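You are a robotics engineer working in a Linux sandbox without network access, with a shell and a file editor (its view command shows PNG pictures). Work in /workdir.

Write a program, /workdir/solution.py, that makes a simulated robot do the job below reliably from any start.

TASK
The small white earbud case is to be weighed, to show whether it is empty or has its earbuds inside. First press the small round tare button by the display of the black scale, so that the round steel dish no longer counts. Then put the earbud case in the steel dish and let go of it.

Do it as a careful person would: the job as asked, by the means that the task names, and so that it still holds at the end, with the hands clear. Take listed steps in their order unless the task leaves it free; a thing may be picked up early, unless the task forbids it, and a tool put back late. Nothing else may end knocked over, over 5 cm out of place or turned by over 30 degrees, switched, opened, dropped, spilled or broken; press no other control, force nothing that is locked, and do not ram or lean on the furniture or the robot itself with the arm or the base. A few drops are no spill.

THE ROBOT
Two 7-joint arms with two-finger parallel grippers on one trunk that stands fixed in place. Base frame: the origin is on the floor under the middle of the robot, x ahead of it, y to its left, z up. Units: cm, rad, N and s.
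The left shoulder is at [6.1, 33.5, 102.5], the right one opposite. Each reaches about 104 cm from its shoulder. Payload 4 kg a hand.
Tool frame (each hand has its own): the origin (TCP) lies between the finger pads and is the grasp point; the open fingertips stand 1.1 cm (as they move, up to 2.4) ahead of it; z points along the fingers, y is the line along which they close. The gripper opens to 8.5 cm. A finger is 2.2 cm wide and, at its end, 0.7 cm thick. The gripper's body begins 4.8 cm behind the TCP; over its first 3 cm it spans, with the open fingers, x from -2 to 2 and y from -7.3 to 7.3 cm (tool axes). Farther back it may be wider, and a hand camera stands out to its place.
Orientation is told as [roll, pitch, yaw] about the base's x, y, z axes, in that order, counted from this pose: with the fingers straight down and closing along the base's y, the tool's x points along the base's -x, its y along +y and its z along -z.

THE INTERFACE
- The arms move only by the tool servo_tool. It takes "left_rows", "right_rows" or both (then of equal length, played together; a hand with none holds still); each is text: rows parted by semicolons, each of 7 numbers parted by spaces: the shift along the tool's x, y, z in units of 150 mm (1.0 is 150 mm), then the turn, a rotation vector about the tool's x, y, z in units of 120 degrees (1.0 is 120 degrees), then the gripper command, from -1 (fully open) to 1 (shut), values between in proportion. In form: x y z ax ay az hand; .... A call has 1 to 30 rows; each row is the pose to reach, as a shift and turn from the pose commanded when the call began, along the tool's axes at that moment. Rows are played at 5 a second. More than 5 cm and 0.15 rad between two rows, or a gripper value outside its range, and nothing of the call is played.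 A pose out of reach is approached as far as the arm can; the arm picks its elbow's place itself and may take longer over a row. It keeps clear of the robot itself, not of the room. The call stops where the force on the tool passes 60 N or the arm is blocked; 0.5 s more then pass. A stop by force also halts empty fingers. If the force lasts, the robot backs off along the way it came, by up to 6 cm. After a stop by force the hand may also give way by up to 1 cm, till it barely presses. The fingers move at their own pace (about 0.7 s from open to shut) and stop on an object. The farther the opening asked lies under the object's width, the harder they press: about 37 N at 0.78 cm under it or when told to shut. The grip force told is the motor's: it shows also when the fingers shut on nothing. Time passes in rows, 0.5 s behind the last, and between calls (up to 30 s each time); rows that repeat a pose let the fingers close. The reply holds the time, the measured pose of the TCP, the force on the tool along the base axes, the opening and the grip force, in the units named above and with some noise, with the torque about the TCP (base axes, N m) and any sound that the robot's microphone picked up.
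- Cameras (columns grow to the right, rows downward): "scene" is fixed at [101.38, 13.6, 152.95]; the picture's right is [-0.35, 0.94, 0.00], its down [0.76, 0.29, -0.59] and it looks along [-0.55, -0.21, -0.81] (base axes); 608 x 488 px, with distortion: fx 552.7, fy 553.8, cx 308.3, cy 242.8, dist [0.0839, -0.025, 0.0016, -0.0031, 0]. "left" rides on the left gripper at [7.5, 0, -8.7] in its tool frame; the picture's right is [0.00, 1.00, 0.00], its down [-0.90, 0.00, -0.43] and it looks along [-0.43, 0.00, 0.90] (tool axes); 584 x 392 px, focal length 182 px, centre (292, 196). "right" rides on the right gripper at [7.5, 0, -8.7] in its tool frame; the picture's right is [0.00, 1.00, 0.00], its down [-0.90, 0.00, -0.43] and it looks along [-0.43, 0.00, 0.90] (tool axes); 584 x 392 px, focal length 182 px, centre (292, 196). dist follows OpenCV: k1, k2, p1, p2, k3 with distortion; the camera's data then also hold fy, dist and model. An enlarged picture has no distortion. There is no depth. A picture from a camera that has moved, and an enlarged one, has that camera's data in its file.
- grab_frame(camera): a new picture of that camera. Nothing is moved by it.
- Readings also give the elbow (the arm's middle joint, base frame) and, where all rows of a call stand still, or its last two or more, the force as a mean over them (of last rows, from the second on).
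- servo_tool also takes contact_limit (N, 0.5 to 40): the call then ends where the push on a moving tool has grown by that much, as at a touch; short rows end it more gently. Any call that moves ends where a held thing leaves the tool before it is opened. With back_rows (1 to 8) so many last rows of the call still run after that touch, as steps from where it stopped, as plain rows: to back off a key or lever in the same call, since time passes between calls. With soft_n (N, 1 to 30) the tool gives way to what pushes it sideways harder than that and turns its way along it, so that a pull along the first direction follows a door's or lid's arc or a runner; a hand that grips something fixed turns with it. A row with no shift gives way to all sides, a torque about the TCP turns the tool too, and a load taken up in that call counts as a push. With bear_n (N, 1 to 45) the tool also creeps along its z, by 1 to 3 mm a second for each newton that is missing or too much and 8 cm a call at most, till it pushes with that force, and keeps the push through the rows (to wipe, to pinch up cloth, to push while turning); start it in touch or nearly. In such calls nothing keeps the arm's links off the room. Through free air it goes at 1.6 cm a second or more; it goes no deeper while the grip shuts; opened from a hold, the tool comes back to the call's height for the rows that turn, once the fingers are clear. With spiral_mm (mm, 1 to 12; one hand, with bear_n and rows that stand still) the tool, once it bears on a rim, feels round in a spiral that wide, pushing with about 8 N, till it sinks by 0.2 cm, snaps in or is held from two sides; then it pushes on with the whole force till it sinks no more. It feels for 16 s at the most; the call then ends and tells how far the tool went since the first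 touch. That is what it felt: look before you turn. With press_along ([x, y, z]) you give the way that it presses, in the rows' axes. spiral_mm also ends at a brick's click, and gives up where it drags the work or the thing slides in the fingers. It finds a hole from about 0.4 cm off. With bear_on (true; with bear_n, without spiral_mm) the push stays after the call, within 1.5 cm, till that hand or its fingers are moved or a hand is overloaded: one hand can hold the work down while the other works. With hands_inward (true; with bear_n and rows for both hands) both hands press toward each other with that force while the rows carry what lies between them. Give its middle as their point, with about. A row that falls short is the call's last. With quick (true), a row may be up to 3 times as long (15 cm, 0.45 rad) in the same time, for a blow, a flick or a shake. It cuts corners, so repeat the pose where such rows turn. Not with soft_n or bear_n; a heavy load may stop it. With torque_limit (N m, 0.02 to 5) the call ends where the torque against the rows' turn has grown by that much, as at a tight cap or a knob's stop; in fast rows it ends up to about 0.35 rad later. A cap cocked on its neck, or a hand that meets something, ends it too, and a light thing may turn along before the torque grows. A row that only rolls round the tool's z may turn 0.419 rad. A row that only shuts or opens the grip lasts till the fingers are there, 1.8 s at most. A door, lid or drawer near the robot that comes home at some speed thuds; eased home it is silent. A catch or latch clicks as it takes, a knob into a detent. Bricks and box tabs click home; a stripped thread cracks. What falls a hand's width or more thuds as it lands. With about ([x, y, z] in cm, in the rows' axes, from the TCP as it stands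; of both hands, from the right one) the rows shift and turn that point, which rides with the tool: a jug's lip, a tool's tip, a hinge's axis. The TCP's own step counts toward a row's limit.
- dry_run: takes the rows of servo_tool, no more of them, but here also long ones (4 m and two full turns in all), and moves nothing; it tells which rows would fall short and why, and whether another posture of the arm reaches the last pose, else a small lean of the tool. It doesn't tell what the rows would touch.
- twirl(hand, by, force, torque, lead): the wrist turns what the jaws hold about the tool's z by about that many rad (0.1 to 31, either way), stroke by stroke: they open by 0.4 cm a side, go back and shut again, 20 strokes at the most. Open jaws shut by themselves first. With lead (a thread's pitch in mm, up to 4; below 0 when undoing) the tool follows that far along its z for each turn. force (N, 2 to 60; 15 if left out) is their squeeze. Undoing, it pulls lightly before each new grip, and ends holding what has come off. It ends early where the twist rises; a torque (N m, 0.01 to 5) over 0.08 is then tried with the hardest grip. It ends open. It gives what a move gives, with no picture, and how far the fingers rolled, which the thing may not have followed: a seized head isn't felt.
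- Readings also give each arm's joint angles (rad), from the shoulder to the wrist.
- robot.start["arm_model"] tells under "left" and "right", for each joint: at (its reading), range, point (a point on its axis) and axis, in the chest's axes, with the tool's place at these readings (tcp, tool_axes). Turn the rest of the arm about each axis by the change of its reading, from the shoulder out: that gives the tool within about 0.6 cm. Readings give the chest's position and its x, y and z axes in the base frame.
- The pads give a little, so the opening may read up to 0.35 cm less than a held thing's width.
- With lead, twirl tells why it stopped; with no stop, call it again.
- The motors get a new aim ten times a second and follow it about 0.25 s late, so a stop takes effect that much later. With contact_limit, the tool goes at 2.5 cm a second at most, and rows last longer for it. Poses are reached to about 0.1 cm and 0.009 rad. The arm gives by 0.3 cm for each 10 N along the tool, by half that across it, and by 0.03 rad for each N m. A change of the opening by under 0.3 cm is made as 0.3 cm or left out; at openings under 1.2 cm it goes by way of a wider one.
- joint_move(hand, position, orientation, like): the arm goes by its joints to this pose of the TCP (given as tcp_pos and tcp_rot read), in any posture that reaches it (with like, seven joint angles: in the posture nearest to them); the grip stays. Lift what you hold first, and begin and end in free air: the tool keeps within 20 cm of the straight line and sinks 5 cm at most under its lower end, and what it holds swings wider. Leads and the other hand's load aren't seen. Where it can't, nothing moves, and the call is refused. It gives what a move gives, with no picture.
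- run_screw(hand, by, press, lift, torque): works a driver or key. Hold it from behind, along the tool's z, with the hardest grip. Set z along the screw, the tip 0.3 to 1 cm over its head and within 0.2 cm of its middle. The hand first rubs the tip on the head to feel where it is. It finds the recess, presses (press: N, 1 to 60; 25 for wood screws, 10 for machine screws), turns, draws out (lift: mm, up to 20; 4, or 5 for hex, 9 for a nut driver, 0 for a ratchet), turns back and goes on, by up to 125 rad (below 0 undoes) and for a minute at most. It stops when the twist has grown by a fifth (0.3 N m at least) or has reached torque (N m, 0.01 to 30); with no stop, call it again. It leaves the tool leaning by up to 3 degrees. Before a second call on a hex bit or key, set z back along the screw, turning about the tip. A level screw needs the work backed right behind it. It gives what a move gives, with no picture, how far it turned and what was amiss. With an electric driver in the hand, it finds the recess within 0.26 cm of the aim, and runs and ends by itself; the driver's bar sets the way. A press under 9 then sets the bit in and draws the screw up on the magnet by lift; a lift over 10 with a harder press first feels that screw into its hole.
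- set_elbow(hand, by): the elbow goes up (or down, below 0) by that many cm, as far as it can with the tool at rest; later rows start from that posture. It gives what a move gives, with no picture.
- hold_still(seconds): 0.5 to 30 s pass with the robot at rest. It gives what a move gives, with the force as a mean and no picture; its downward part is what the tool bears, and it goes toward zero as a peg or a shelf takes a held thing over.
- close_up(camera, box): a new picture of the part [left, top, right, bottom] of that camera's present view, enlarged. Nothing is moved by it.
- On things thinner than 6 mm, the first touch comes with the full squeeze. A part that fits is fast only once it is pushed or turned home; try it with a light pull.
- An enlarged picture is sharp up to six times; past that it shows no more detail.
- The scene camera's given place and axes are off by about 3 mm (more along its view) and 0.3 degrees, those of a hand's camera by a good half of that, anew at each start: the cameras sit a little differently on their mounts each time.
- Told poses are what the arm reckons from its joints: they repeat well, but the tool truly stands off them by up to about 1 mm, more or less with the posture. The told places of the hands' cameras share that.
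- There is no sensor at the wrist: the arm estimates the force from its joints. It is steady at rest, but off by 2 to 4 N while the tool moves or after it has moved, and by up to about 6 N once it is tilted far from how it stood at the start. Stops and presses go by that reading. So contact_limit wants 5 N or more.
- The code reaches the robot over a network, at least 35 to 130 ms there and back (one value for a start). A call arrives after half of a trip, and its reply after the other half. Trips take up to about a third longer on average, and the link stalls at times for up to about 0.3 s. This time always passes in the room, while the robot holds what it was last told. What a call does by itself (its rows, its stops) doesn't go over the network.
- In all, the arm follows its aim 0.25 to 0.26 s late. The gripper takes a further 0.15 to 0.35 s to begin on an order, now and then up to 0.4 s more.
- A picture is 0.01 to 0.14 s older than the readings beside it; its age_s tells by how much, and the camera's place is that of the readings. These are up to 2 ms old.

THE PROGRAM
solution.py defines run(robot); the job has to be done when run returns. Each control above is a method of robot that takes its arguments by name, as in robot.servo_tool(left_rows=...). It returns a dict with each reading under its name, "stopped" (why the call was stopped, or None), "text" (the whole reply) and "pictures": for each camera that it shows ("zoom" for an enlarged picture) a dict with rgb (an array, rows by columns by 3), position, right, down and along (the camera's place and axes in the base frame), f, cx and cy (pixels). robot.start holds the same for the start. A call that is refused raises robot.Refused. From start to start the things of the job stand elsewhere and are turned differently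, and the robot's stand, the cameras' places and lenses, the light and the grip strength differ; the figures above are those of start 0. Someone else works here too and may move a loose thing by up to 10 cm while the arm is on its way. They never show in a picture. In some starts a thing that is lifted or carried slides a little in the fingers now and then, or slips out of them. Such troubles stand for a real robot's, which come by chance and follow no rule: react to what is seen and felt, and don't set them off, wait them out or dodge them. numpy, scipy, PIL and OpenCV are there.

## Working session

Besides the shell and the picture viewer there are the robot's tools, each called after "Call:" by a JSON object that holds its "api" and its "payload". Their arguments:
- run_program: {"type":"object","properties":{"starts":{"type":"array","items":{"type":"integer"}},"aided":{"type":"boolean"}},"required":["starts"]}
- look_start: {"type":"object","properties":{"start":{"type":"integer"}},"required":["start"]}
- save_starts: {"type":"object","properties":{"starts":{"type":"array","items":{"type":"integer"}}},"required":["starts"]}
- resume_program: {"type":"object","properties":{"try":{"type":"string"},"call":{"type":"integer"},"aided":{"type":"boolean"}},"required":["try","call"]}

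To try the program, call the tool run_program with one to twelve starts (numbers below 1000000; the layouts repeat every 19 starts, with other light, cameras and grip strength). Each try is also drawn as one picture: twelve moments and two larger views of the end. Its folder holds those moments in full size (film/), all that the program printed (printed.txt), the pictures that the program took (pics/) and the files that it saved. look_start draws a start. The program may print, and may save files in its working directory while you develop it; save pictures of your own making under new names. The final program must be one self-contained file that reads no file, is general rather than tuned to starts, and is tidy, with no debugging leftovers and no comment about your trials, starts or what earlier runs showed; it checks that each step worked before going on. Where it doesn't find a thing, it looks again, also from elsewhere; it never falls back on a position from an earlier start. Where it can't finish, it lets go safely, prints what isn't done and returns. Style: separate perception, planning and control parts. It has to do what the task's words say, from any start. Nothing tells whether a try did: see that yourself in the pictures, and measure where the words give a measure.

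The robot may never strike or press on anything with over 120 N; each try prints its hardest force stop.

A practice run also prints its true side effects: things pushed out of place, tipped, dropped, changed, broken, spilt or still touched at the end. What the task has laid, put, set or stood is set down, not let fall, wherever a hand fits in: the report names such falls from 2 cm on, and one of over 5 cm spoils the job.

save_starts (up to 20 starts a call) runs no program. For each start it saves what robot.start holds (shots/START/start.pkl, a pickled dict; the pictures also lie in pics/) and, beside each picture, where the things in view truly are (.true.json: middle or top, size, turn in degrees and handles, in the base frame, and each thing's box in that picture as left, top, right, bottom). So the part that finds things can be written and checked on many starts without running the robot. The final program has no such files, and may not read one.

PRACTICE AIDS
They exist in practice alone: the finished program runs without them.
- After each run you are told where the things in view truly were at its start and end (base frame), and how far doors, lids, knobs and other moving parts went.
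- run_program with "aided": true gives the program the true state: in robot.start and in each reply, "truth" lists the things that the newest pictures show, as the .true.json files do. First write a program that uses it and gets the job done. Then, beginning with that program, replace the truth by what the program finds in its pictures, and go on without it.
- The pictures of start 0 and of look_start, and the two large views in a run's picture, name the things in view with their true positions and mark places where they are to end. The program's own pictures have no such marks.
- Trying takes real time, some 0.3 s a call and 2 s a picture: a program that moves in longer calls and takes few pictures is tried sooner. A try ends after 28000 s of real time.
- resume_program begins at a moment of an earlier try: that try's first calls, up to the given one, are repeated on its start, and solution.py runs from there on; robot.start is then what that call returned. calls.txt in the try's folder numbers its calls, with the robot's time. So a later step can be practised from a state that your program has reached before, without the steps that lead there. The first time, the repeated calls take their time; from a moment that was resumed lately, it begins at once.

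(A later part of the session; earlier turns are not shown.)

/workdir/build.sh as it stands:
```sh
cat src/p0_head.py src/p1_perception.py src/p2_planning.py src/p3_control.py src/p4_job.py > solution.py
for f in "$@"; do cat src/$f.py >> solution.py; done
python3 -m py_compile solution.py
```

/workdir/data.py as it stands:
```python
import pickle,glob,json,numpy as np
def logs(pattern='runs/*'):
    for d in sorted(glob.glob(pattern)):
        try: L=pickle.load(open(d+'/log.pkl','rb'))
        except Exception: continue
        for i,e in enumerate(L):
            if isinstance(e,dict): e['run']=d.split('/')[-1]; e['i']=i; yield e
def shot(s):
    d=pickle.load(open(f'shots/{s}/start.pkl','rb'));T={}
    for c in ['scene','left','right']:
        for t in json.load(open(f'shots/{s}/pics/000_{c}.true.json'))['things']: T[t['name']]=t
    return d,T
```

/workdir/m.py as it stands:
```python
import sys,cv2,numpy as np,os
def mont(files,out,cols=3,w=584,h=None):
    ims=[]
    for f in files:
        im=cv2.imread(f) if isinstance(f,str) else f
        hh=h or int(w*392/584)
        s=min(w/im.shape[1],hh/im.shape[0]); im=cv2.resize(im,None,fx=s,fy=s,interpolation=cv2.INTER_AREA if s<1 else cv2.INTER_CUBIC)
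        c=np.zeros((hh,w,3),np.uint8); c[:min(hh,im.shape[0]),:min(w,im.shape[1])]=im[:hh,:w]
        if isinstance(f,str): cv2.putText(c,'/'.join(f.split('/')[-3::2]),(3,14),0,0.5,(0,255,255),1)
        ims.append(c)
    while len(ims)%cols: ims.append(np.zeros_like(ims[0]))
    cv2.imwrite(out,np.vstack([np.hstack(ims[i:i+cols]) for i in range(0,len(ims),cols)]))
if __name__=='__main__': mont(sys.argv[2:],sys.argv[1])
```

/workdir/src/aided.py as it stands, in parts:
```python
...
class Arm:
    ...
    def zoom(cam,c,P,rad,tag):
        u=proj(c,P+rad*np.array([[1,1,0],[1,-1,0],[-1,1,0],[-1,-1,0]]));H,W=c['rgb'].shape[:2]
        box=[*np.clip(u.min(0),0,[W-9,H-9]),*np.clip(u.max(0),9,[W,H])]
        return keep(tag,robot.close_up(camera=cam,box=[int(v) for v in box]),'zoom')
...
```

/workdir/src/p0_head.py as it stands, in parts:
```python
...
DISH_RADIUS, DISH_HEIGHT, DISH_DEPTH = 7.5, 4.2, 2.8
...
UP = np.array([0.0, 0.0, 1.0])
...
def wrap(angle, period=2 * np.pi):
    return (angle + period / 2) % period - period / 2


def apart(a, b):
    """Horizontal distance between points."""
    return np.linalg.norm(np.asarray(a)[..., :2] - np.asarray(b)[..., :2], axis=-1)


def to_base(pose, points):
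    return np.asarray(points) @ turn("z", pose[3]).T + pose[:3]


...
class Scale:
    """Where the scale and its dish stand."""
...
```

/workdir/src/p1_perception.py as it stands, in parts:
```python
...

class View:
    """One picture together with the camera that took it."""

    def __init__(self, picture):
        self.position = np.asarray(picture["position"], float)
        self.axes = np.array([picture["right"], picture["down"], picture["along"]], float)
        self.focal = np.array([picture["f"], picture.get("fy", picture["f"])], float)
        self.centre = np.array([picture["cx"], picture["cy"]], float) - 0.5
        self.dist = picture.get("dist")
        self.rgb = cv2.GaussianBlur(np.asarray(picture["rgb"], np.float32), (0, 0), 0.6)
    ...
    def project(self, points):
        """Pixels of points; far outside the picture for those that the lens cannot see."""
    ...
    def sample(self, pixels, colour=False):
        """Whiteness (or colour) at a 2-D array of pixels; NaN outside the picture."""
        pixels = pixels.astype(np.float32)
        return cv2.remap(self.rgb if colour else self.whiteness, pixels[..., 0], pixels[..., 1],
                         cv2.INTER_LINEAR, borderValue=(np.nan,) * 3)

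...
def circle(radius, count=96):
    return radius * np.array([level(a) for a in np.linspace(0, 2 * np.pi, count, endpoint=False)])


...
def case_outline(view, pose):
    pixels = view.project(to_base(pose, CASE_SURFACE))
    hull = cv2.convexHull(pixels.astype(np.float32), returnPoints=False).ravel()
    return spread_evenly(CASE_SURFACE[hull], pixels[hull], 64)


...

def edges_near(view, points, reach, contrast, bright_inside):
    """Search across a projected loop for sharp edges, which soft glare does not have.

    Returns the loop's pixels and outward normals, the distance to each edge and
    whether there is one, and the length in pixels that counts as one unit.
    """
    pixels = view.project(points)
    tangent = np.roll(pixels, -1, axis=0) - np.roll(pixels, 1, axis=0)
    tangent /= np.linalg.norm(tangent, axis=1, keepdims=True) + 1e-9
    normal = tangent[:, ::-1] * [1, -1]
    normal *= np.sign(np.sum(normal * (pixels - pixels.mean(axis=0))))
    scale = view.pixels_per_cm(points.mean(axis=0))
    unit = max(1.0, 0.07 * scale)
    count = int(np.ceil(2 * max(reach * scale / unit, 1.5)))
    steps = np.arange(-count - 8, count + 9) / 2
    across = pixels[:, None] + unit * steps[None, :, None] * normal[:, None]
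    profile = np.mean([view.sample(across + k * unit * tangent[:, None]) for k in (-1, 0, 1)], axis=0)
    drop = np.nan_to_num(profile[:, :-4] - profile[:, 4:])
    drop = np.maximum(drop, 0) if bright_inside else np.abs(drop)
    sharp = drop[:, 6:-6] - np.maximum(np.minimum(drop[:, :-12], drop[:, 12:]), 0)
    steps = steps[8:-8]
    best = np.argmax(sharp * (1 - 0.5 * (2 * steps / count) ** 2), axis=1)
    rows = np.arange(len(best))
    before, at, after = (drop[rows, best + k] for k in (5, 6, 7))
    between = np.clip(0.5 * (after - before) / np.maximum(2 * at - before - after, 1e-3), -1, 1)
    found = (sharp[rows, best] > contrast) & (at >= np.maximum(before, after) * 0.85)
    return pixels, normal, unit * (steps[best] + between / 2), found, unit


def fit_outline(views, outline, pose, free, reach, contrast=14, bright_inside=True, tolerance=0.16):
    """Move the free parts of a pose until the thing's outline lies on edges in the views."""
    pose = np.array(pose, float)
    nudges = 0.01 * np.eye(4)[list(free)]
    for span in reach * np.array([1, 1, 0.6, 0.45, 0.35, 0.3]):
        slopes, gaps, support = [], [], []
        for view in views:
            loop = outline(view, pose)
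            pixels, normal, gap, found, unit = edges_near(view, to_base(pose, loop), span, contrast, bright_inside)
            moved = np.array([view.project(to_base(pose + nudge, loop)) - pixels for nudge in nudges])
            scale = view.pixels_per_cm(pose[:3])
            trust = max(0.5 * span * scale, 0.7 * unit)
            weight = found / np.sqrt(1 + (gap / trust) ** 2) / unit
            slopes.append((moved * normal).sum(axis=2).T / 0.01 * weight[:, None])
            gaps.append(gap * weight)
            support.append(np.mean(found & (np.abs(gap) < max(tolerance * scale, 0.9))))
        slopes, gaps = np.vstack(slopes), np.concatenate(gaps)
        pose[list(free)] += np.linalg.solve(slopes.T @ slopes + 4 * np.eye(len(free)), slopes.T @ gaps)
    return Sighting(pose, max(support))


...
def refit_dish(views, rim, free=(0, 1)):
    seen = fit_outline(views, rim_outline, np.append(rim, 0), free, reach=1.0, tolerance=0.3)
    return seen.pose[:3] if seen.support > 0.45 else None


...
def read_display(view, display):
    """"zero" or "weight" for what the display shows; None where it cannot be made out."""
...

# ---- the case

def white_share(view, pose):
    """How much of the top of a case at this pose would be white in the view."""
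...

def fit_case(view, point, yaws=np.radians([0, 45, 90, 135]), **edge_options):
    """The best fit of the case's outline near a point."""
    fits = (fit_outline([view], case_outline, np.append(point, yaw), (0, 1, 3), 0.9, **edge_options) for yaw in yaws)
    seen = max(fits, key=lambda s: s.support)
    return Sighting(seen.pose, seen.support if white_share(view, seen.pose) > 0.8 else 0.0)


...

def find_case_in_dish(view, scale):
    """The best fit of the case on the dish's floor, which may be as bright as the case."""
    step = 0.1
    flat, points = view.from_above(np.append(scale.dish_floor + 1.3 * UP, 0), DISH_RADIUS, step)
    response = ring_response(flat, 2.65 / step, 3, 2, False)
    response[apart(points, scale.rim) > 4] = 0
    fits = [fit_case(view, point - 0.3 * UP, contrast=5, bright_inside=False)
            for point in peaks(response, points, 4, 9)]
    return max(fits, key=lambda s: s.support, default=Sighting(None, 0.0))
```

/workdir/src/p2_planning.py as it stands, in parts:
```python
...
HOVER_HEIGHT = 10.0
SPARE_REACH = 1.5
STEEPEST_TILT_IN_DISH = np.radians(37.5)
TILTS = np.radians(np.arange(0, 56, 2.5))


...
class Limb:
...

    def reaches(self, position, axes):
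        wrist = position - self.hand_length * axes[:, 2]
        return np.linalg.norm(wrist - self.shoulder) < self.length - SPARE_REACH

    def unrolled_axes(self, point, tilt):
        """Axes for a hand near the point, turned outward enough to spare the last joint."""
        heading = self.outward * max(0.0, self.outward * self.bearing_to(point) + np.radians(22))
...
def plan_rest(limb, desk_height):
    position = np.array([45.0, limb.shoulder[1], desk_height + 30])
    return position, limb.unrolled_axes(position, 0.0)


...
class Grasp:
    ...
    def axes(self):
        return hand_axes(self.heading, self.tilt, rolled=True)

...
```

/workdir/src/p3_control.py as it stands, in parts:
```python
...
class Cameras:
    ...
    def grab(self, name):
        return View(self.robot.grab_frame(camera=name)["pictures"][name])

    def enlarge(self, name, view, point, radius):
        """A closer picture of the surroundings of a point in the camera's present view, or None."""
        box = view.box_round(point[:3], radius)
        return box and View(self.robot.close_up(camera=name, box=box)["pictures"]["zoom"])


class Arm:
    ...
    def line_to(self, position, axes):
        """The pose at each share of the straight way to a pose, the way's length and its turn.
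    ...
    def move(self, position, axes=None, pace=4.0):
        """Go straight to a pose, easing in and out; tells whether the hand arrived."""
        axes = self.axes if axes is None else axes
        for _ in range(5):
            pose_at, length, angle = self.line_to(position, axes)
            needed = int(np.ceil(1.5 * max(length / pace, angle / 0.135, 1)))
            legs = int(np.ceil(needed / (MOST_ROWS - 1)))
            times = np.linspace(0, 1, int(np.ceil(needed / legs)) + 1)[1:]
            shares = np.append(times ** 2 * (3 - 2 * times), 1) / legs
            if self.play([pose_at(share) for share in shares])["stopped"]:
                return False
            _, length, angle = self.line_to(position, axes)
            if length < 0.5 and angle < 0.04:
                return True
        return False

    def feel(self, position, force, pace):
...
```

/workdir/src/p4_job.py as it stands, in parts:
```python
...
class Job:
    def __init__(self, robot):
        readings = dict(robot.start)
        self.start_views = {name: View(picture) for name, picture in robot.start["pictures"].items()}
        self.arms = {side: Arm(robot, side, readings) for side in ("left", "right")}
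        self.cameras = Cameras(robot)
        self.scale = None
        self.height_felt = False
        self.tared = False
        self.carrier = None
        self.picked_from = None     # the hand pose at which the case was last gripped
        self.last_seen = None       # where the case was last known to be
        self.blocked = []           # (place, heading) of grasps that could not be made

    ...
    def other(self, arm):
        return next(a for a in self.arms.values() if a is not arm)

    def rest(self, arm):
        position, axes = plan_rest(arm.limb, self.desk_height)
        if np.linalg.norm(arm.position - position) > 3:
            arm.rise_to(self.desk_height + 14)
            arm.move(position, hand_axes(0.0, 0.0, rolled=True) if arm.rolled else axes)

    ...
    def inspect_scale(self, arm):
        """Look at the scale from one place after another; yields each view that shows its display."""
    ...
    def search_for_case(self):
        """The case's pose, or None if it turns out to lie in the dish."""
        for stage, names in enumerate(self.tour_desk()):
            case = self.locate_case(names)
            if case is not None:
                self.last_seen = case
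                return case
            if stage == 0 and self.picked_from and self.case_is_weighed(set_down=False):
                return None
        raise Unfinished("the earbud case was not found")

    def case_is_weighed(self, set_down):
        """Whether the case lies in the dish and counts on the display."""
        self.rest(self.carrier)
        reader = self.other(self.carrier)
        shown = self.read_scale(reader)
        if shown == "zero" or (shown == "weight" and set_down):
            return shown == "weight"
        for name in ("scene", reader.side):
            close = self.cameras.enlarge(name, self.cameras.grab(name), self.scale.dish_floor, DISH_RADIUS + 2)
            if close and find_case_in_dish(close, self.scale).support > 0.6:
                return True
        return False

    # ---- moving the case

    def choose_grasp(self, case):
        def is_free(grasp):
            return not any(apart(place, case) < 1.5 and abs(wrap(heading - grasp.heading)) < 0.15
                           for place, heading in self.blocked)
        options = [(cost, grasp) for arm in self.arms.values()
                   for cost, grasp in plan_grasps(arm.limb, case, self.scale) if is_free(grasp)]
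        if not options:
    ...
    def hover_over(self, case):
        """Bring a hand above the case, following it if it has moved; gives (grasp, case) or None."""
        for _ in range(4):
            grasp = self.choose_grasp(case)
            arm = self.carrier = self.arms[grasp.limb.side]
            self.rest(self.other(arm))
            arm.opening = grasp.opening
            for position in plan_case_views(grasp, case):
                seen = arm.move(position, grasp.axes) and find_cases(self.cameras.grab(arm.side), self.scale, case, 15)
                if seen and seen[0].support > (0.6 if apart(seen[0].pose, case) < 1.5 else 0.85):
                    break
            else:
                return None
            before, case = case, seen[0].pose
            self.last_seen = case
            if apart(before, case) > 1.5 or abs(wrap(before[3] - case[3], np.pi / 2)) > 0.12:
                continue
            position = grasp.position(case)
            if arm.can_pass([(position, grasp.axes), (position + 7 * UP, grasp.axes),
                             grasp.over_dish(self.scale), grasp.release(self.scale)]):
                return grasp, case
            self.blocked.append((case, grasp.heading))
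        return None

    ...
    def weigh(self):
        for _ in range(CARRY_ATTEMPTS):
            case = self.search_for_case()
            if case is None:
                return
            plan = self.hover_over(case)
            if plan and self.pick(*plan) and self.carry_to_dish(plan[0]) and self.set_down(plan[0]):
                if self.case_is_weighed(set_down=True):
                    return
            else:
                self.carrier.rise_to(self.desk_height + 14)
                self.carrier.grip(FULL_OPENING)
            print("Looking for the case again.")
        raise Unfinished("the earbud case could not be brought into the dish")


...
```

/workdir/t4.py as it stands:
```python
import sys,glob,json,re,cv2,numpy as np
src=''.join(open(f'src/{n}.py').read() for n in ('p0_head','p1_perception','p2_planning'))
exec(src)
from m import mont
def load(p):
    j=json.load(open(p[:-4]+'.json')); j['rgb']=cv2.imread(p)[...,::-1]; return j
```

```bash
cd /workdir && cat >> t4.py <<'E'
np.set_printoptions(precision=2,suppress=True)
DISH={20:(70.8,10),21:(75.8,10),22:(70.8,5),23:(65.8,10)}
ims=[]
for s,(x,y) in DISH.items():
    z=sorted(glob.glob(f'runs/005_start{s}/pics/*zoom.png'))
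    for p in (z[1],z[-1]):
        v=View(load(p)); rim=refit_dish([v],np.array([x,y,80.]))
        sc=Scale(np.array([rim[0]-10.4,rim[1],75.8,0]),rim)
        r=find_case_in_dish(v,sc); print(p,round(r.support,2),None if r.pose is None else (r.pose[:2]-rim[:2]))
        im=cv2.imread(p)
        if r.pose is not None:
            for q in v.project(to_base(r.pose,case_outline(v,r.pose))): cv2.circle(im,tuple(int(t) for t in q),1,(0,0,255),-1)
        ims.append(im[170:380,160:440])
mont(ims,'view/a.png',4,400,300)
E
python3 t4.py
```

```text
runs/005_start20/pics/017_zoom.png 0.62 [-2.61 -2.95]
runs/005_start20/pics/049_zoom.png 0.86 [-0.2  0.1]
runs/005_start21/pics/017_zoom.png 0.7 [-2.67  3.01]
runs/005_start21/pics/082_zoom.png 1.0 [-0.11 -0.29]
runs/005_start22/pics/017_zoom.png 0.67 [-2.6  -2.99]
runs/005_start22/pics/064_zoom.png 0.61 [1.44 0.07]
runs/005_start23/pics/017_zoom.png 0.69 [-1.91  3.93]
runs/005_start23/pics/064_zoom.png 0.59 [ 0.06 -0.27]
```

View /workdir/view/a.png

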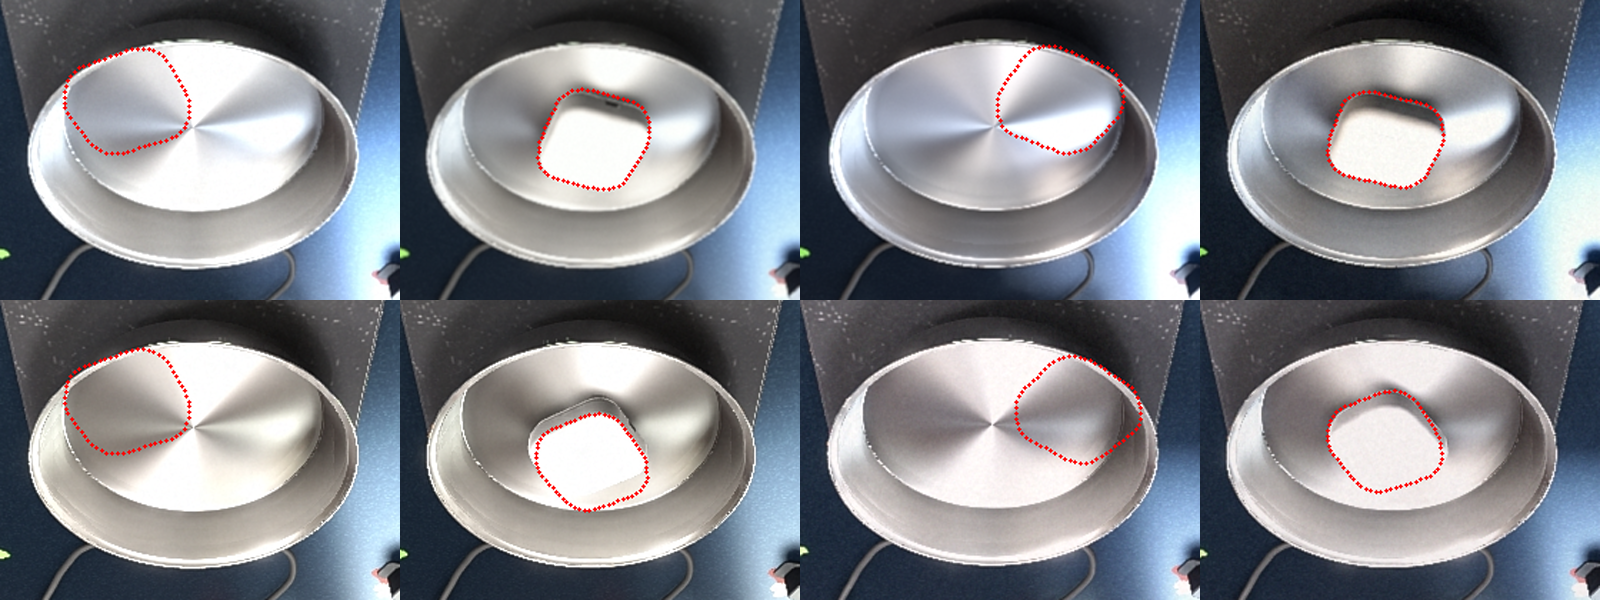

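```bash
cd /workdir && cat > t5.py <<'E'
import sys,glob,json,re,cv2,numpy as np
exec(open('t4.py').read().split('np.set_print')[0])
from data import *
def steps(view, floor):
    radii = np.arange(0.8, 4.6, 0.05)
    rays = view.sample(view.project(floor + radii[None, :, None] * circle(1.0)[:, None]))
    rays = cv2.blur(rays,(3,1))
    step = np.nan_to_num(rays[:, 6:] - rays[:, :-6])
    sharp = np.abs(step[:, 8:-8] - (step[:, :-16] + step[:, 16:]) / 2)
    m=sharp.max(axis=1)
    return [round(float(np.mean(m>t)),2) for t in (6,8,10,14,20)]
if __name__=='__main__':
  DISH={20:(70.8,10),21:(75.8,10),22:(70.8,5),23:(65.8,10)}
  for s,(x,y) in DISH.items():
    z=sorted(glob.glob(f'runs/005_start{s}/pics/*zoom.png'))
    for p in (z[0],z[1],z[-1]):
        v=View(load(p)); rim=refit_dish([v],np.array([x,y,80.]))
        print(p,steps(v,rim-2.8*UP))
  for e in logs('runs/004*'):
    if e['tag'] in('scale_zoom','end_zoom','end_left_zoom'):
        v=View(e['cam']);d=e['truth']['parts dish']['centre'];rim=refit_dish([v],np.array([d[0],d[1],80.]))
        print(e['run'],e['tag'],None if rim is None else steps(v,rim-2.8*UP))
E
python3 t5.py
```

```text
runs/005_start20/pics/004_zoom.png [0.01, 0.0, 0.0, 0.0, 0.0]
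runs/005_start20/pics/017_zoom.png [0.01, 0.0, 0.0, 0.0, 0.0]
runs/005_start20/pics/049_zoom.png [0.99, 0.97, 0.95, 0.86, 0.83]
runs/005_start21/pics/005_zoom.png [0.06, 0.05, 0.03, 0.01, 0.0]
runs/005_start21/pics/017_zoom.png [0.02, 0.02, 0.02, 0.0, 0.0]
runs/005_start21/pics/082_zoom.png [1.0, 1.0, 0.99, 0.98, 0.95]
runs/005_start22/pics/005_zoom.png [0.0, 0.0, 0.0, 0.0, 0.0]
runs/005_start22/pics/017_zoom.png [0.0, 0.0, 0.0, 0.0, 0.0]
runs/005_start22/pics/064_zoom.png [0.89, 0.89, 0.89, 0.84, 0.8]
runs/005_start23/pics/005_zoom.png [0.22, 0.01, 0.0, 0.0, 0.0]
runs/005_start23/pics/017_zoom.png [0.32, 0.04, 0.0, 0.0, 0.0]
runs/005_start23/pics/064_zoom.png [0.86, 0.83, 0.78, 0.76, 0.75]
004_start1 scale_zoom [0.28, 0.05, 0.02, 0.0, 0.0]
004_start1 end_zoom [0.97, 0.96, 0.94, 0.94, 0.93]
004_start1 end_left_zoom [1.0, 1.0, 1.0, 1.0, 1.0]
004_start12 scale_zoom [0.0, 0.0, 0.0, 0.0, 0.0]
004_start12 end_zoom [0.89, 0.82, 0.81, 0.79, 0.76]
004_start12 end_left_zoom [1.0, 1.0, 1.0, 1.0, 1.0]
004_start15 scale_zoom [0.52, 0.19, 0.08, 0.0, 0.0]
004_start15 end_zoom [0.84, 0.83, 0.82, 0.81, 0.79]
004_start15 end_left_zoom [1.0, 1.0, 1.0, 1.0, 1.0]
004_start17 scale_zoom [0.0, 0.0, 0.0, 0.0, 0.0]
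004_start17 end_zoom [1.0, 1.0, 1.0, 1.0, 1.0]
004_start17 end_left_zoom [1.0, 1.0, 1.0, 1.0, 1.0]
004_start18 scale_zoom [0.0, 0.0, 0.0, 0.0, 0.0]
004_start18 end_zoom [0.91, 0.9, 0.9, 0.88, 0.83]
004_start18 end_left_zoom [1.0, 1.0, 1.0, 1.0, 1.0]
004_start2 scale_zoom [0.0, 0.0, 0.0, 0.0, 0.0]
004_start2 end_zoom [0.93, 0.9, 0.82, 0.82, 0.81]
004_start2 end_left_zoom [1.0, 1.0, 1.0, 1.0, 0.98]
004_start4 scale_zoom [0.65, 0.2, 0.02, 0.0, 0.0]
004_start4 end_zoom [0.97, 0.97, 0.96, 0.95, 0.94]
004_start4 end_left_zoom [1.0, 1.0, 1.0, 1.0, 0.99]
004_start7 scale_zoom [0.36, 0.02, 0.01, 0.0, 0.0]
004_start7 end_zoom [0.78, 0.77, 0.77, 0.77, 0.76]
004_start7 end_left_zoom [0.99, 0.99, 0.98, 0.97, 0.97]
```

```bash
cd /workdir && python3 - <<'E'
import re
def sub(f,a,b):
    s=open(f).read(); assert s.count(a)==1,(f,a,s.count(a)); open(f,'w').write(s.replace(a,b))
P='src/p1_perception.py'
s=open(P).read()
i=s.index('def find_case_in_dish')
s=s[:i].rstrip('\n')+'\n\n\n'
open(P,'w').write(s)
sub(P,'''# ---- the case

''','''def dish_is_filled(view, scale):
    """Whether something lies in the dish.

    The bare floor, brushed in circles, shines evenly along each ray from its middle.
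    """
    radii = np.arange(0.8, 4.6, 0.05)
    rays = cv2.blur(view.sample(view.project(scale.dish_floor + radii[:, None] * circle(1.0)[:, None])), (3, 1))
    rise = np.nan_to_num(rays[:, 6:] - rays[:, :-6])
    sharp = np.abs(rise[:, 8:-8] - (rise[:, :-16] + rise[:, 16:]) / 2)
    return bool(np.mean(sharp.max(axis=1) > 14) > 0.12)


# ---- the case

''')
sub(P,'''def fit_case(view, point, yaws=np.radians([0, 45, 90, 135]), **edge_options):''','''def fit_case(view, point, yaws=np.radians([0, 45, 90, 135])):''')
sub(P,'''(0, 1, 3), 0.9, **edge_options) for yaw in yaws)''','''(0, 1, 3), reach=0.9) for yaw in yaws)''')
sub(P,'''def edges_near(view, points, reach, contrast, bright_inside):
    """Search across a projected loop for sharp edges, which soft glare does not have.
''','''def edges_near(view, points, reach):
    """Search across a projected loop for a sharp fall in brightness, which soft glare does not have.
''')
sub(P,'''    drop = np.nan_to_num(profile[:, :-4] - profile[:, 4:])
    drop = np.maximum(drop, 0) if bright_inside else np.abs(drop)
''','''    drop = np.maximum(np.nan_to_num(profile[:, :-4] - profile[:, 4:]), 0)
''')
sub(P,'np.maximum(np.minimum(drop[:, :-12], drop[:, 12:]), 0)','np.minimum(drop[:, :-12], drop[:, 12:])')
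sub(P,'(sharp[rows, best] > contrast)','(sharp[rows, best] > EDGE_CONTRAST)')
sub(P,'free, reach, contrast=14, bright_inside=True, tolerance=0.16)','free, reach, tolerance=0.16)')
sub(P,'to_base(pose, loop), span, contrast, bright_inside)','to_base(pose, loop), span)')
sub(P,'np.mean(sharp.max(axis=1) > 14)','np.mean(sharp.max(axis=1) > EDGE_CONTRAST)')
sub(P,'''class View:
''','''EDGE_CONTRAST = 14          # grey levels


class View:
''')
P='src/p2_planning.py'
sub(P,'''SPARE_REACH = 1.5
''','''SPARE_REACH = 1.5
REST_PLACE = np.array([44.0, 42.0])     # of the left hand; the right one rests opposite
HANDS_APART = 25.0
''')
sub(P,'''    def reaches(self, position, axes):
        wrist = position - self.hand_length * axes[:, 2]
        return np.linalg.norm(wrist - self.shoulder) < self.length - SPARE_REACH
''','''    def reaches(self, position, axes):
        """Whether the pose is within this arm's reach and clear of the other one at rest."""
        wrist = position - self.hand_length * axes[:, 2]
        return (np.linalg.norm(wrist - self.shoulder) < self.length - SPARE_REACH
                and apart([position, wrist], REST_PLACE * [1, -self.outward]).min() > HANDS_APART)
''')
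sub(P,'''    position = np.array([45.0, limb.shoulder[1], desk_height + 30])
''','''    position = np.append(REST_PLACE * [1, limb.outward], desk_height + 30)
''')
P='src/p3_control.py'
sub(P,'''            _, length, angle = self.line_to(position, axes)
            if length < 0.5 and angle < 0.04:
                return True
        return False
''','''            _, length_left, angle_left = self.line_to(position, axes)
            if length_left < 0.5 and angle_left < 0.04:
                return True
            if length_left > 0.9 * length and angle_left > 0.9 * angle - 0.02:
                break
        return False
''')
P='src/p4_job.py'
s=open(P).read()
i=s.index('    def case_is_weighed');j=s.index('    # ---- moving the case')
s=s[:i]+'''    def case_is_weighed(self):
        """Whether the case lies in the dish and, as far as the display can be read, counts on it."""
        for view in self.inspect_scale(self.other(self.carrier)):
            shown = read_display(view, self.scale.display)
            if shown:
                return shown == "weight" and dish_is_filled(view, self.scale)
        view = self.cameras.enlarge("scene", self.cameras.grab("scene"), self.scale.rim, DISH_RADIUS + 2)
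        rim = view and refit_dish([view], self.scale.rim)
        return rim is not None and dish_is_filled(view, Scale(self.scale.display, rim))

'''+s[j:]
open(P,'w').write(s)
sub(P,'self.case_is_weighed(set_down=False)','self.case_is_weighed()')
sub(P,'self.case_is_weighed(set_down=True)','self.case_is_weighed()')
sub(P,'''        self.blocked = []           # (place, heading) of grasps that could not be made''','''        self.blocked = []           # (case, grasp) pairs that could not be made''')
sub(P,'''            return not any(apart(place, case) < 1.5 and abs(wrap(heading - grasp.heading)) < 0.15
                           for place, heading in self.blocked)''','''            return not any(apart(place, case) < 1.5 and tried.limb is grasp.limb
                           and abs(wrap(tried.heading - grasp.heading)) < 0.15 for place, tried in self.blocked)''')
s=open(P).read(); s=s.replace('self.blocked.append((case, grasp.heading))','self.blocked.append((case, grasp))'); open(P,'w').write(s)
sub('src/dev.py','find_case_in_dish','dish_is_filled')
E
sh build.sh dev; cat t3.py; python3 t3.py
```

```text
exec(open('solution.py').read())
from data import *;import time
for s in range(19):
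    d,T=shot(s);b=np.array(T['kitchen scale tare button']['centre']);dd=T['parts dish']['centre']
    sc=Scale(np.array([b[0],b[1]+5.5,75.8,0]),np.array([dd[0],dd[1],80.]));c=T['earbud case'];case=np.array([*c['centre'],np.radians(c['yaw'])])
    t=time.time();L=[Limb.from_start(d,k) for k in('left','right')]
    o=[x for l in L for x in plan_grasps(l,case,sc)];cost,g=min(o,key=lambda x:x[0])
    print(s,g.limb.side,np.degrees([g.heading,g.tilt,g.release_tilt]).round(),g.opening,round(cost),len(list(plan_scale_views(L[0],sc.rim))),len(list(plan_case_views(g,case))),plan_press(L[0],b+[0,0,.2])[0].round(1),'%.1fs'%(time.time()-t))
0 right [-8. 18. 18.] 7.6 -40 5 4 [65.4 -0.5 78.4] 0.2s
1 right [-34.  15.  15.] 7.6 -37 5 4 [60.4  4.5 78.4] 0.2s
2 left [-11.   7.   7.] 7.6 -49 5 4 [65.4  4.5 78.4] 0.2s
3 right [-20.  10.  10.] 7.6 -48 5 4 [60.4 -0.5 78.4] 0.2s
4 right [-39.   7.   7.] 7.6 -44 6 4 [55.4  4.5 78.4] 0.2s
5 right [ 2. 10. 10.] 7.6 -51 5 4 [60.4 -0.5 78.4] 0.2s
6 right [11.  7.  7.] 7.6 -55 6 4 [55.4  4.5 78.4] 0.2s
7 right [ 4. 32. 32.] 7.6 -28 5 4 [65.4 -0.5 78.4] 0.1s
8 left [-66.   5.   5.] 7.6 -52 5 4 [60.4 -0.5 78.4] 0.2s
9 right [47. 18. 18.] 7.6 -35 5 4 [65.4 -0.5 78.4] 0.1s
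10 right [-5. 20. 20.] 7.6 -40 5 4 [60.4  9.5 78.4] 0.2s
11 right [-29.  10.  10.] 7.6 -45 5 4 [60.4 -0.5 78.4] 0.2s
12 right [49. 28. 28.] 7.6 -24 5 4 [65.4  9.5 78.4] 0.1s
13 right [-9. 18. 18.] 7.6 -43 5 4 [65.4 -0.5 78.4] 0.1s
14 right [7. 2. 2.] 7.6 -57 5 4 [55.4 -0.5 78.4] 0.2s
15 right [ 9. 20. 20.] 7.6 -31 5 4 [65.4 -0.5 78.4] 0.1s
16 right [10. 22. 22.] 7.6 -39 5 4 [65.4  4.5 78.4] 0.2s
17 right [34. 12. 12.] 7.6 -46 5 4 [55.4 -0.5 78.4] 0.1s
18 left [-76.  12.  12.] 7.6 -40 5 3 [65.4  9.5 78.4] 0.2s
```

Call:
{"api": "run_program", "payload": {"starts": [24,25,26,27,28,29,30,31,32,33,34,35]}}

```text
start 24: the program ran to its end; ended at 76 s after 53 calls; force stops 0; side effects: none; picture: runs/006_start24/film.png
truly, at the start (base frame, cm): kitchen scale tare button middle [60.4, -0.5, 75.9], slid to -0.0 (shut 0.0, open 0.2); earbud case middle [67.0, -36.6, 75.0], turned 92.0 degrees; parts dish middle [70.8, 5.0, 77.9], turned -90.0 degrees; kitchen scale middle [69.0, 5.0, 74.9], turned -90.0 degrees
truly, at the end (base frame, cm): kitchen scale tare button middle [60.4, -0.5, 75.9], slid to -0.0 (shut 0.0, open 0.2); earbud case middle [70.8, 5.0, 78.2], turned 120.0 degrees; parts dish middle [70.8, 5.0, 77.9], turned -90.0 degrees; white foam tray middle [71.5, 60.0, 75.1], turned -93.0 degrees
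truly, parts that move: kitchen scale tare button slides from 0 (shut) to 2 (open) mm: -0 at the start, -0 to 1.5 on the way, -0 at the end; soldering station power button slides from 0 (shut) to 2 (open) mm: -0 at the start, -0 to -0 on the way, -0 at the end; temperature dial turns from 0 (shut) to 270 (open) degrees: 135 at the start, 135 to 135 on the way, 135 at the end; top desk drawer unit drawer slides from 0 (shut) to 455 (open) mm: 0 at the start, 0 to 0 on the way, 0 at the end
Tared: the display shows zero.
Looking for the case again.
Done: the earbud case lies in the dish of the tared scale.

start 25: the program ran to its end; ended at 75 s after 53 calls; force stops 0; side effects: none; picture: runs/006_start25/film.png
truly, at the start (base frame, cm): kitchen scale tare button middle [55.4, 4.5, 75.9], slid to -0.0 (shut 0.0, open 0.2); earbud case middle [57.2, -25.2, 75.0], turned 101.0 degrees; parts dish middle [65.8, 10.0, 77.9], turned -90.0 degrees; kitchen scale middle [64.0, 10.0, 74.9], turned -90.0 degrees; mint spare pickup middle [78.2, 34.0, 74.9], turned -96.0 degrees; black spare pickup middle [83.2, 26.6, 74.9], turned -114.0 degrees
truly, at the end (base frame, cm): kitchen scale tare button middle [55.4, 4.5, 75.9], slid to -0.0 (shut 0.0, open 0.2); earbud case middle [65.9, 9.7, 78.2], turned 125.0 degrees; parts dish middle [65.8, 10.0, 77.9], turned -90.0 degrees; white foam tray middle [66.5, 65.0, 75.1], turned -93.0 degrees
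truly, parts that move: kitchen scale tare button slides from 0 (shut) to 2 (open) mm: -0 at the start, -0 to 1.6 on the way, -0 at the end; soldering station power button slides from 0 (shut) to 2 (open) mm: -0 at the start, -0 to -0 on the way, -0 at the end; temperature dial turns from 0 (shut) to 270 (open) degrees: 135 at the start, 135 to 135 on the way, 135 at the end; top desk drawer unit drawer slides from 0 (shut) to 455 (open) mm: 0 at the start, 0 to 0 on the way, 0 at the end
Tared: the display shows zero.
Looking for the case again.
Done: the earbud case lies in the dish of the tared scale.

start 26: the program ran to its end; ended at 70 s after 41 calls; force stops 0; side effects: none; picture: runs/006_start26/film.png
truly, at the start (base frame, cm): kitchen scale tare button middle [65.4, -0.5, 75.9], slid to -0.0 (shut 0.0, open 0.2); earbud case middle [91.6, -13.1, 75.0], turned -86.0 degrees; parts dish middle [75.8, 5.0, 77.9], turned -90.0 degrees; kitchen scale middle [74.0, 5.0, 74.9], turned -90.0 degrees
truly, at the end (base frame, cm): kitchen scale tare button middle [65.4, -0.5, 75.9], slid to -0.0 (shut 0.0, open 0.2); earbud case middle [76.0, 4.9, 78.2], turned -61.0 degrees; parts dish middle [75.8, 5.0, 77.9], turned -90.0 degrees
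truly, parts that move: kitchen scale tare button slides from 0 (shut) to 2 (open) mm: -0 at the start, -0 to 1.5 on the way, -0 at the end; soldering station power button slides from 0 (shut) to 2 (open) mm: -0 at the start, -0 to -0 on the way, -0 at the end; temperature dial turns from 0 (shut) to 270 (open) degrees: 135 at the start, 135 to 135 on the way, 135 at the end; tester power button slides from 0 (shut) to 2 (open) mm: -0 at the start, -0 to -0 on the way, -0 at the end
Tared: the display shows zero.
Done: the earbud case lies in the dish of the tared scale.

start 27: the program ran to its end; ended at 94 s after 60 calls; force stops 0; side effects: none; picture: runs/006_start27/film.png
truly, at the start (base frame, cm): kitchen scale tare button middle [60.4, -0.5, 75.9], slid to -0.0 (shut 0.0, open 0.2); earbud case middle [57.6, -18.6, 75.0], turned 24.0 degrees; parts dish middle [70.8, 5.0, 77.9], turned -90.0 degrees; kitchen scale middle [69.0, 5.0, 74.9], turned -90.0 degrees
truly, at the end (base frame, cm): kitchen scale tare button middle [60.4, -0.5, 75.9], slid to -0.0 (shut 0.0, open 0.2); earbud case middle [70.7, 5.0, 78.2], turned 66.0 degrees; parts dish middle [70.8, 5.0, 77.9], turned -90.0 degrees; white foam tray middle [71.5, 60.0, 75.1], turned -93.0 degrees
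truly, parts that move: kitchen scale tare button slides from 0 (shut) to 2 (open) mm: -0 at the start, -0 to 1.5 on the way, -0 at the end; soldering station power button slides from 0 (shut) to 2 (open) mm: -0 at the start, -0 to -0 on the way, -0 at the end; temperature dial turns from 0 (shut) to 270 (open) degrees: 135 at the start, 135 to 135 on the way, 135 at the end; top desk drawer unit drawer slides from 0 (shut) to 455 (open) mm: 0 at the start, 0 to 0 on the way, 0 at the end
Tared: the display shows zero.
The case slipped out of the fingers.
Looking for the case again.
Done: the earbud case lies in the dish of the tared scale.

start 28: the program ran to its end; ended at 68 s after 41 calls; force stops 0; side effects: none; picture: runs/006_start28/film.png
truly, at the start (base frame, cm): kitchen scale tare button middle [65.4, -0.5, 75.9], slid to -0.0 (shut 0.0, open 0.2); earbud case middle [76.1, -23.2, 75.0], turned -133.0 degrees; parts dish middle [75.8, 5.0, 77.9], turned -90.0 degrees; kitchen scale middle [74.0, 5.0, 74.9], turned -90.0 degrees
truly, at the end (base frame, cm): kitchen scale tare button middle [65.4, -0.5, 75.9], slid to -0.0 (shut 0.0, open 0.2); earbud case middle [75.9, 4.8, 78.2], turned -151.0 degrees; parts dish middle [75.8, 5.0, 77.9], turned -90.0 degrees
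truly, parts that move: kitchen scale tare button slides from 0 (shut) to 2 (open) mm: -0 at the start, -0 to 1.5 on the way, -0 at the end; soldering station power button slides from 0 (shut) to 2 (open) mm: -0 at the start, -0 to -0 on the way, -0 at the end; temperature dial turns from 0 (shut) to 270 (open) degrees: 135 at the start, 135 to 135 on the way, 135 at the end; top desk drawer unit drawer slides from 0 (shut) to 455 (open) mm: 0 at the start, 0 to 0 on the way, 0 at the end
Tared: the display shows zero.
Done: the earbud case lies in the dish of the tared scale.

start 29: the program ran to its end; ended at 84 s after 66 calls; force stops 0; side effects: none; picture: runs/006_start29/film.png
truly, at the start (base frame, cm): kitchen scale tare button middle [60.4, 9.5, 75.9], slid to -0.0 (shut 0.0, open 0.2); earbud case middle [67.5, -26.1, 75.0], turned 175.0 degrees; parts dish middle [70.8, 15.0, 77.9], turned -90.0 degrees; kitchen scale middle [69.0, 15.0, 74.9], turned -90.0 degrees
truly, at the end (base frame, cm): kitchen scale tare button middle [60.4, 9.5, 75.9], slid to -0.0 (shut 0.0, open 0.2); earbud case middle [69.3, 13.0, 78.2], turned 125.0 degrees; parts dish middle [70.8, 15.0, 77.9], turned -90.0 degrees
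truly, parts that move: kitchen scale tare button slides from 0 (shut) to 2 (open) mm: -0 at the start, -0 to 1.5 on the way, -0 at the end; soldering station power button slides from 0 (shut) to 2 (open) mm: -0 at the start, -0 to -0 on the way, -0 at the end; temperature dial turns from 0 (shut) to 270 (open) degrees: 135 at the start, 135 to 135 on the way, 135 at the end; top desk drawer unit drawer slides from 0 (shut) to 455 (open) mm: 0 at the start, 0 to 0 on the way, 0 at the end; middle desk drawer unit drawer slides from 0 (shut) to 455 (open) mm: 0 at the start, 0 to 0 on the way, 0 at the end
Tared: the display shows zero.
The case slipped out of the fingers.
Looking for the case again.
The case slipped out of the fingers.
Looking for the case again.
Done: the earbud case lies in the dish of the tared scale.

start 30: the program ran to its end; ended at 81 s after 57 calls; force stops 0; side effects: none; picture: runs/006_start30/film.png
truly, at the start (base frame, cm): kitchen scale tare button middle [60.4, -0.5, 75.9], slid to -0.0 (shut 0.0, open 0.2); earbud case middle [76.5, -34.2, 75.0], turned -119.0 degrees; parts dish middle [70.8, 5.0, 77.9], turned -90.0 degrees; kitchen scale middle [69.0, 5.0, 74.9], turned -90.0 degrees
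truly, at the end (base frame, cm): kitchen scale tare button middle [60.4, -0.5, 75.9], slid to -0.0 (shut 0.0, open 0.2); earbud case middle [71.1, 5.4, 78.2], turned -60.0 degrees; parts dish middle [70.8, 5.0, 77.9], turned -90.0 degrees; white foam tray middle [71.5, 60.0, 75.1], turned -93.0 degrees
truly, parts that move: kitchen scale tare button slides from 0 (shut) to 2 (open) mm: -0 at the start, -0 to 1.5 on the way, -0 at the end; soldering station power button slides from 0 (shut) to 2 (open) mm: -0 at the start, -0 to -0 on the way, -0 at the end; temperature dial turns from 0 (shut) to 270 (open) degrees: 135 at the start, 135 to 135 on the way, 135 at the end; top desk drawer unit drawer slides from 0 (shut) to 455 (open) mm: 0 at the start, 0 to 0 on the way, 0 at the end; middle desk drawer unit drawer slides from 0 (shut) to 455 (open) mm: 0 at the start, 0 to 0 on the way, 0 at the end
Tared: the display shows zero.
Looking for the case again.
Done: the earbud case lies in the dish of the tared scale.

start 31: the program ran to its end; ended at 71 s after 41 calls; force stops 0; side effects: none; picture: runs/006_start31/film.png
truly, at the start (base frame, cm): kitchen scale tare button middle [65.4, 9.5, 75.9], slid to -0.0 (shut 0.0, open 0.2); earbud case middle [80.4, -26.7, 75.0], turned -131.0 degrees; parts dish middle [75.8, 15.0, 77.9], turned -90.0 degrees
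truly, at the end (base frame, cm): kitchen scale tare button middle [65.4, 9.5, 75.9], slid to -0.0 (shut 0.0, open 0.2); earbud case middle [76.0, 14.9, 78.2], turned -145.0 degrees; parts dish middle [75.8, 15.0, 77.9], turned -90.0 degrees
truly, parts that move: kitchen scale tare button slides from 0 (shut) to 2 (open) mm: -0 at the start, -0 to 1.5 on the way, -0 at the end; soldering station power button slides from 0 (shut) to 2 (open) mm: -0 at the start, -0 to -0 on the way, -0 at the end; temperature dial turns from 0 (shut) to 270 (open) degrees: 135 at the start, 135 to 135 on the way, 135 at the end; top desk drawer unit drawer slides from 0 (shut) to 455 (open) mm: 0 at the start, 0 to 0 on the way, 0 at the end; middle desk drawer unit drawer slides from 0 (shut) to 455 (open) mm: 0 at the start, 0 to 0 on the way, 0 at the end
Tared: the display shows zero.
Done: the earbud case lies in the dish of the tared scale.

start 32: the program ran to its end; ended at 79 s after 54 calls; force stops 0; side effects: none; picture: runs/006_start32/film.png
truly, at the start (base frame, cm): kitchen scale tare button middle [65.4, -0.5, 75.9], slid to -0.0 (shut 0.0, open 0.2); earbud case middle [82.0, -36.1, 75.0], turned -9.0 degrees; parts dish middle [75.8, 5.0, 77.9], turned -90.0 degrees; kitchen scale middle [74.0, 5.0, 74.9], turned -90.0 degrees
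truly, at the end (base frame, cm): kitchen scale tare button middle [65.4, -0.5, 75.9], slid to -0.0 (shut 0.0, open 0.2); earbud case middle [75.7, 4.9, 78.2], turned 29.0 degrees; parts dish middle [75.8, 5.0, 77.9], turned -90.0 degrees
truly, parts that move: kitchen scale tare button slides from 0 (shut) to 2 (open) mm: -0 at the start, -0 to 1.5 on the way, -0 at the end; soldering station power button slides from 0 (shut) to 2 (open) mm: -0 at the start, -0 to -0 on the way, -0 at the end; temperature dial turns from 0 (shut) to 270 (open) degrees: 135 at the start, 135 to 135 on the way, 135 at the end; top desk drawer unit drawer slides from 0 (shut) to 455 (open) mm: 0 at the start, 0 to 0 on the way, 0 at the end; rubber cup of the mixer slides from 0 (shut) to 4 (open) mm: -0 at the start, -0 to -0 on the way, -0 at the end
Tared: the display shows zero.
Looking for the case again.
Done: the earbud case lies in the dish of the tared scale.

start 33: the program ran to its end; ended at 68 s after 41 calls; force stops 0; side effects: none; picture: runs/006_start33/film.png
truly, at the start (base frame, cm): kitchen scale tare button middle [55.4, -0.5, 75.9], slid to -0.0 (shut 0.0, open 0.2); earbud case middle [54.1, -36.4, 75.0], turned -83.0 degrees; parts dish middle [65.8, 5.0, 77.9], turned -90.0 degrees; kitchen scale middle [64.0, 5.0, 74.9], turned -90.0 degrees; soldering iron lead middle [84.3, 3.4, 74.8]
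truly, at the end (base frame, cm): kitchen scale tare button middle [55.4, -0.5, 75.9], slid to -0.0 (shut 0.0, open 0.2); earbud case middle [65.6, 5.0, 78.2], turned -57.0 degrees; parts dish middle [65.8, 5.0, 77.9], turned -90.0 degrees; white foam tray middle [66.5, 60.0, 75.1], turned -93.0 degrees
truly, parts that move: kitchen scale tare button slides from 0 (shut) to 2 (open) mm: -0 at the start, -0 to 1.5 on the way, -0 at the end; soldering station power button slides from 0 (shut) to 2 (open) mm: -0 at the start, -0 to -0 on the way, -0 at the end; temperature dial turns from 0 (shut) to 270 (open) degrees: 135 at the start, 135 to 135 on the way, 135 at the end; top desk drawer unit drawer slides from 0 (shut) to 455 (open) mm: 0 at the start, 0 to 0 on the way, 0 at the end
Tared: the display shows zero.
Done: the earbud case lies in the dish of the tared scale.

start 34: the program ran to its end; ended at 71 s after 42 calls; force stops 0; side effects: none; picture: runs/006_start34/film.png
truly, at the start (base frame, cm): kitchen scale tare button middle [65.4, -0.5, 75.9], slid to -0.0 (shut 0.0, open 0.2); earbud case middle [84.2, -9.6, 75.0], turned 9.0 degrees; parts dish middle [75.8, 5.0, 77.9], turned -90.0 degrees
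truly, at the end (base frame, cm): kitchen scale tare button middle [65.4, -0.5, 75.9], slid to -0.0 (shut 0.0, open 0.2); earbud case middle [75.8, 5.2, 78.2], turned 29.0 degrees; parts dish middle [75.8, 5.0, 77.9], turned -90.0 degrees
truly, parts that move: kitchen scale tare button slides from 0 (shut) to 2 (open) mm: -0 at the start, -0 to 1.5 on the way, -0 at the end; soldering station power button slides from 0 (shut) to 2 (open) mm: -0 at the start, -0 to -0 on the way, -0 at the end; temperature dial turns from 0 (shut) to 270 (open) degrees: 135 at the start, 135 to 135 on the way, 135 at the end; top desk drawer unit drawer slides from 0 (shut) to 455 (open) mm: 0 at the start, 0 to 0 on the way, 0 at the end
Tared: the display shows zero.
Done: the earbud case lies in the dish of the tared scale.

start 35: the program ran to its end; ended at 77 s after 53 calls; force stops 0; side effects: none; picture: runs/006_start35/film.png
truly, at the start (base frame, cm): kitchen scale tare button middle [65.4, 4.5, 75.9], slid to -0.0 (shut 0.0, open 0.2); earbud case middle [69.3, -24.6, 75.0], turned 10.0 degrees; parts dish middle [75.8, 10.0, 77.9], turned -90.0 degrees
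truly, at the end (base frame, cm): kitchen scale tare button middle [65.4, 4.5, 75.9], slid to -0.0 (shut 0.0, open 0.2); earbud case middle [76.0, 9.7, 78.2], turned 32.0 degrees; parts dish middle [75.8, 10.0, 77.9], turned -90.0 degrees
truly, parts that move: kitchen scale tare button slides from 0 (shut) to 2 (open) mm: -0 at the start, -0 to 1.5 on the way, -0 at the end; soldering station power button slides from 0 (shut) to 2 (open) mm: -0 at the start, -0 to -0 on the way, -0 at the end; temperature dial turns from 0 (shut) to 270 (open) degrees: 135 at the start, 135 to 135 on the way, 135 at the end; top desk drawer unit drawer slides from 0 (shut) to 455 (open) mm: 0 at the start, 0 to 0 on the way, 0 at the end; middle desk drawer unit drawer slides from 0 (shut) to 455 (open) mm: 0 at the start, 0 to 0 on the way, 0 at the end
Tared: the display shows zero.
Looking for the case again.
Done: the earbud case lies in the dish of the tared scale.
```

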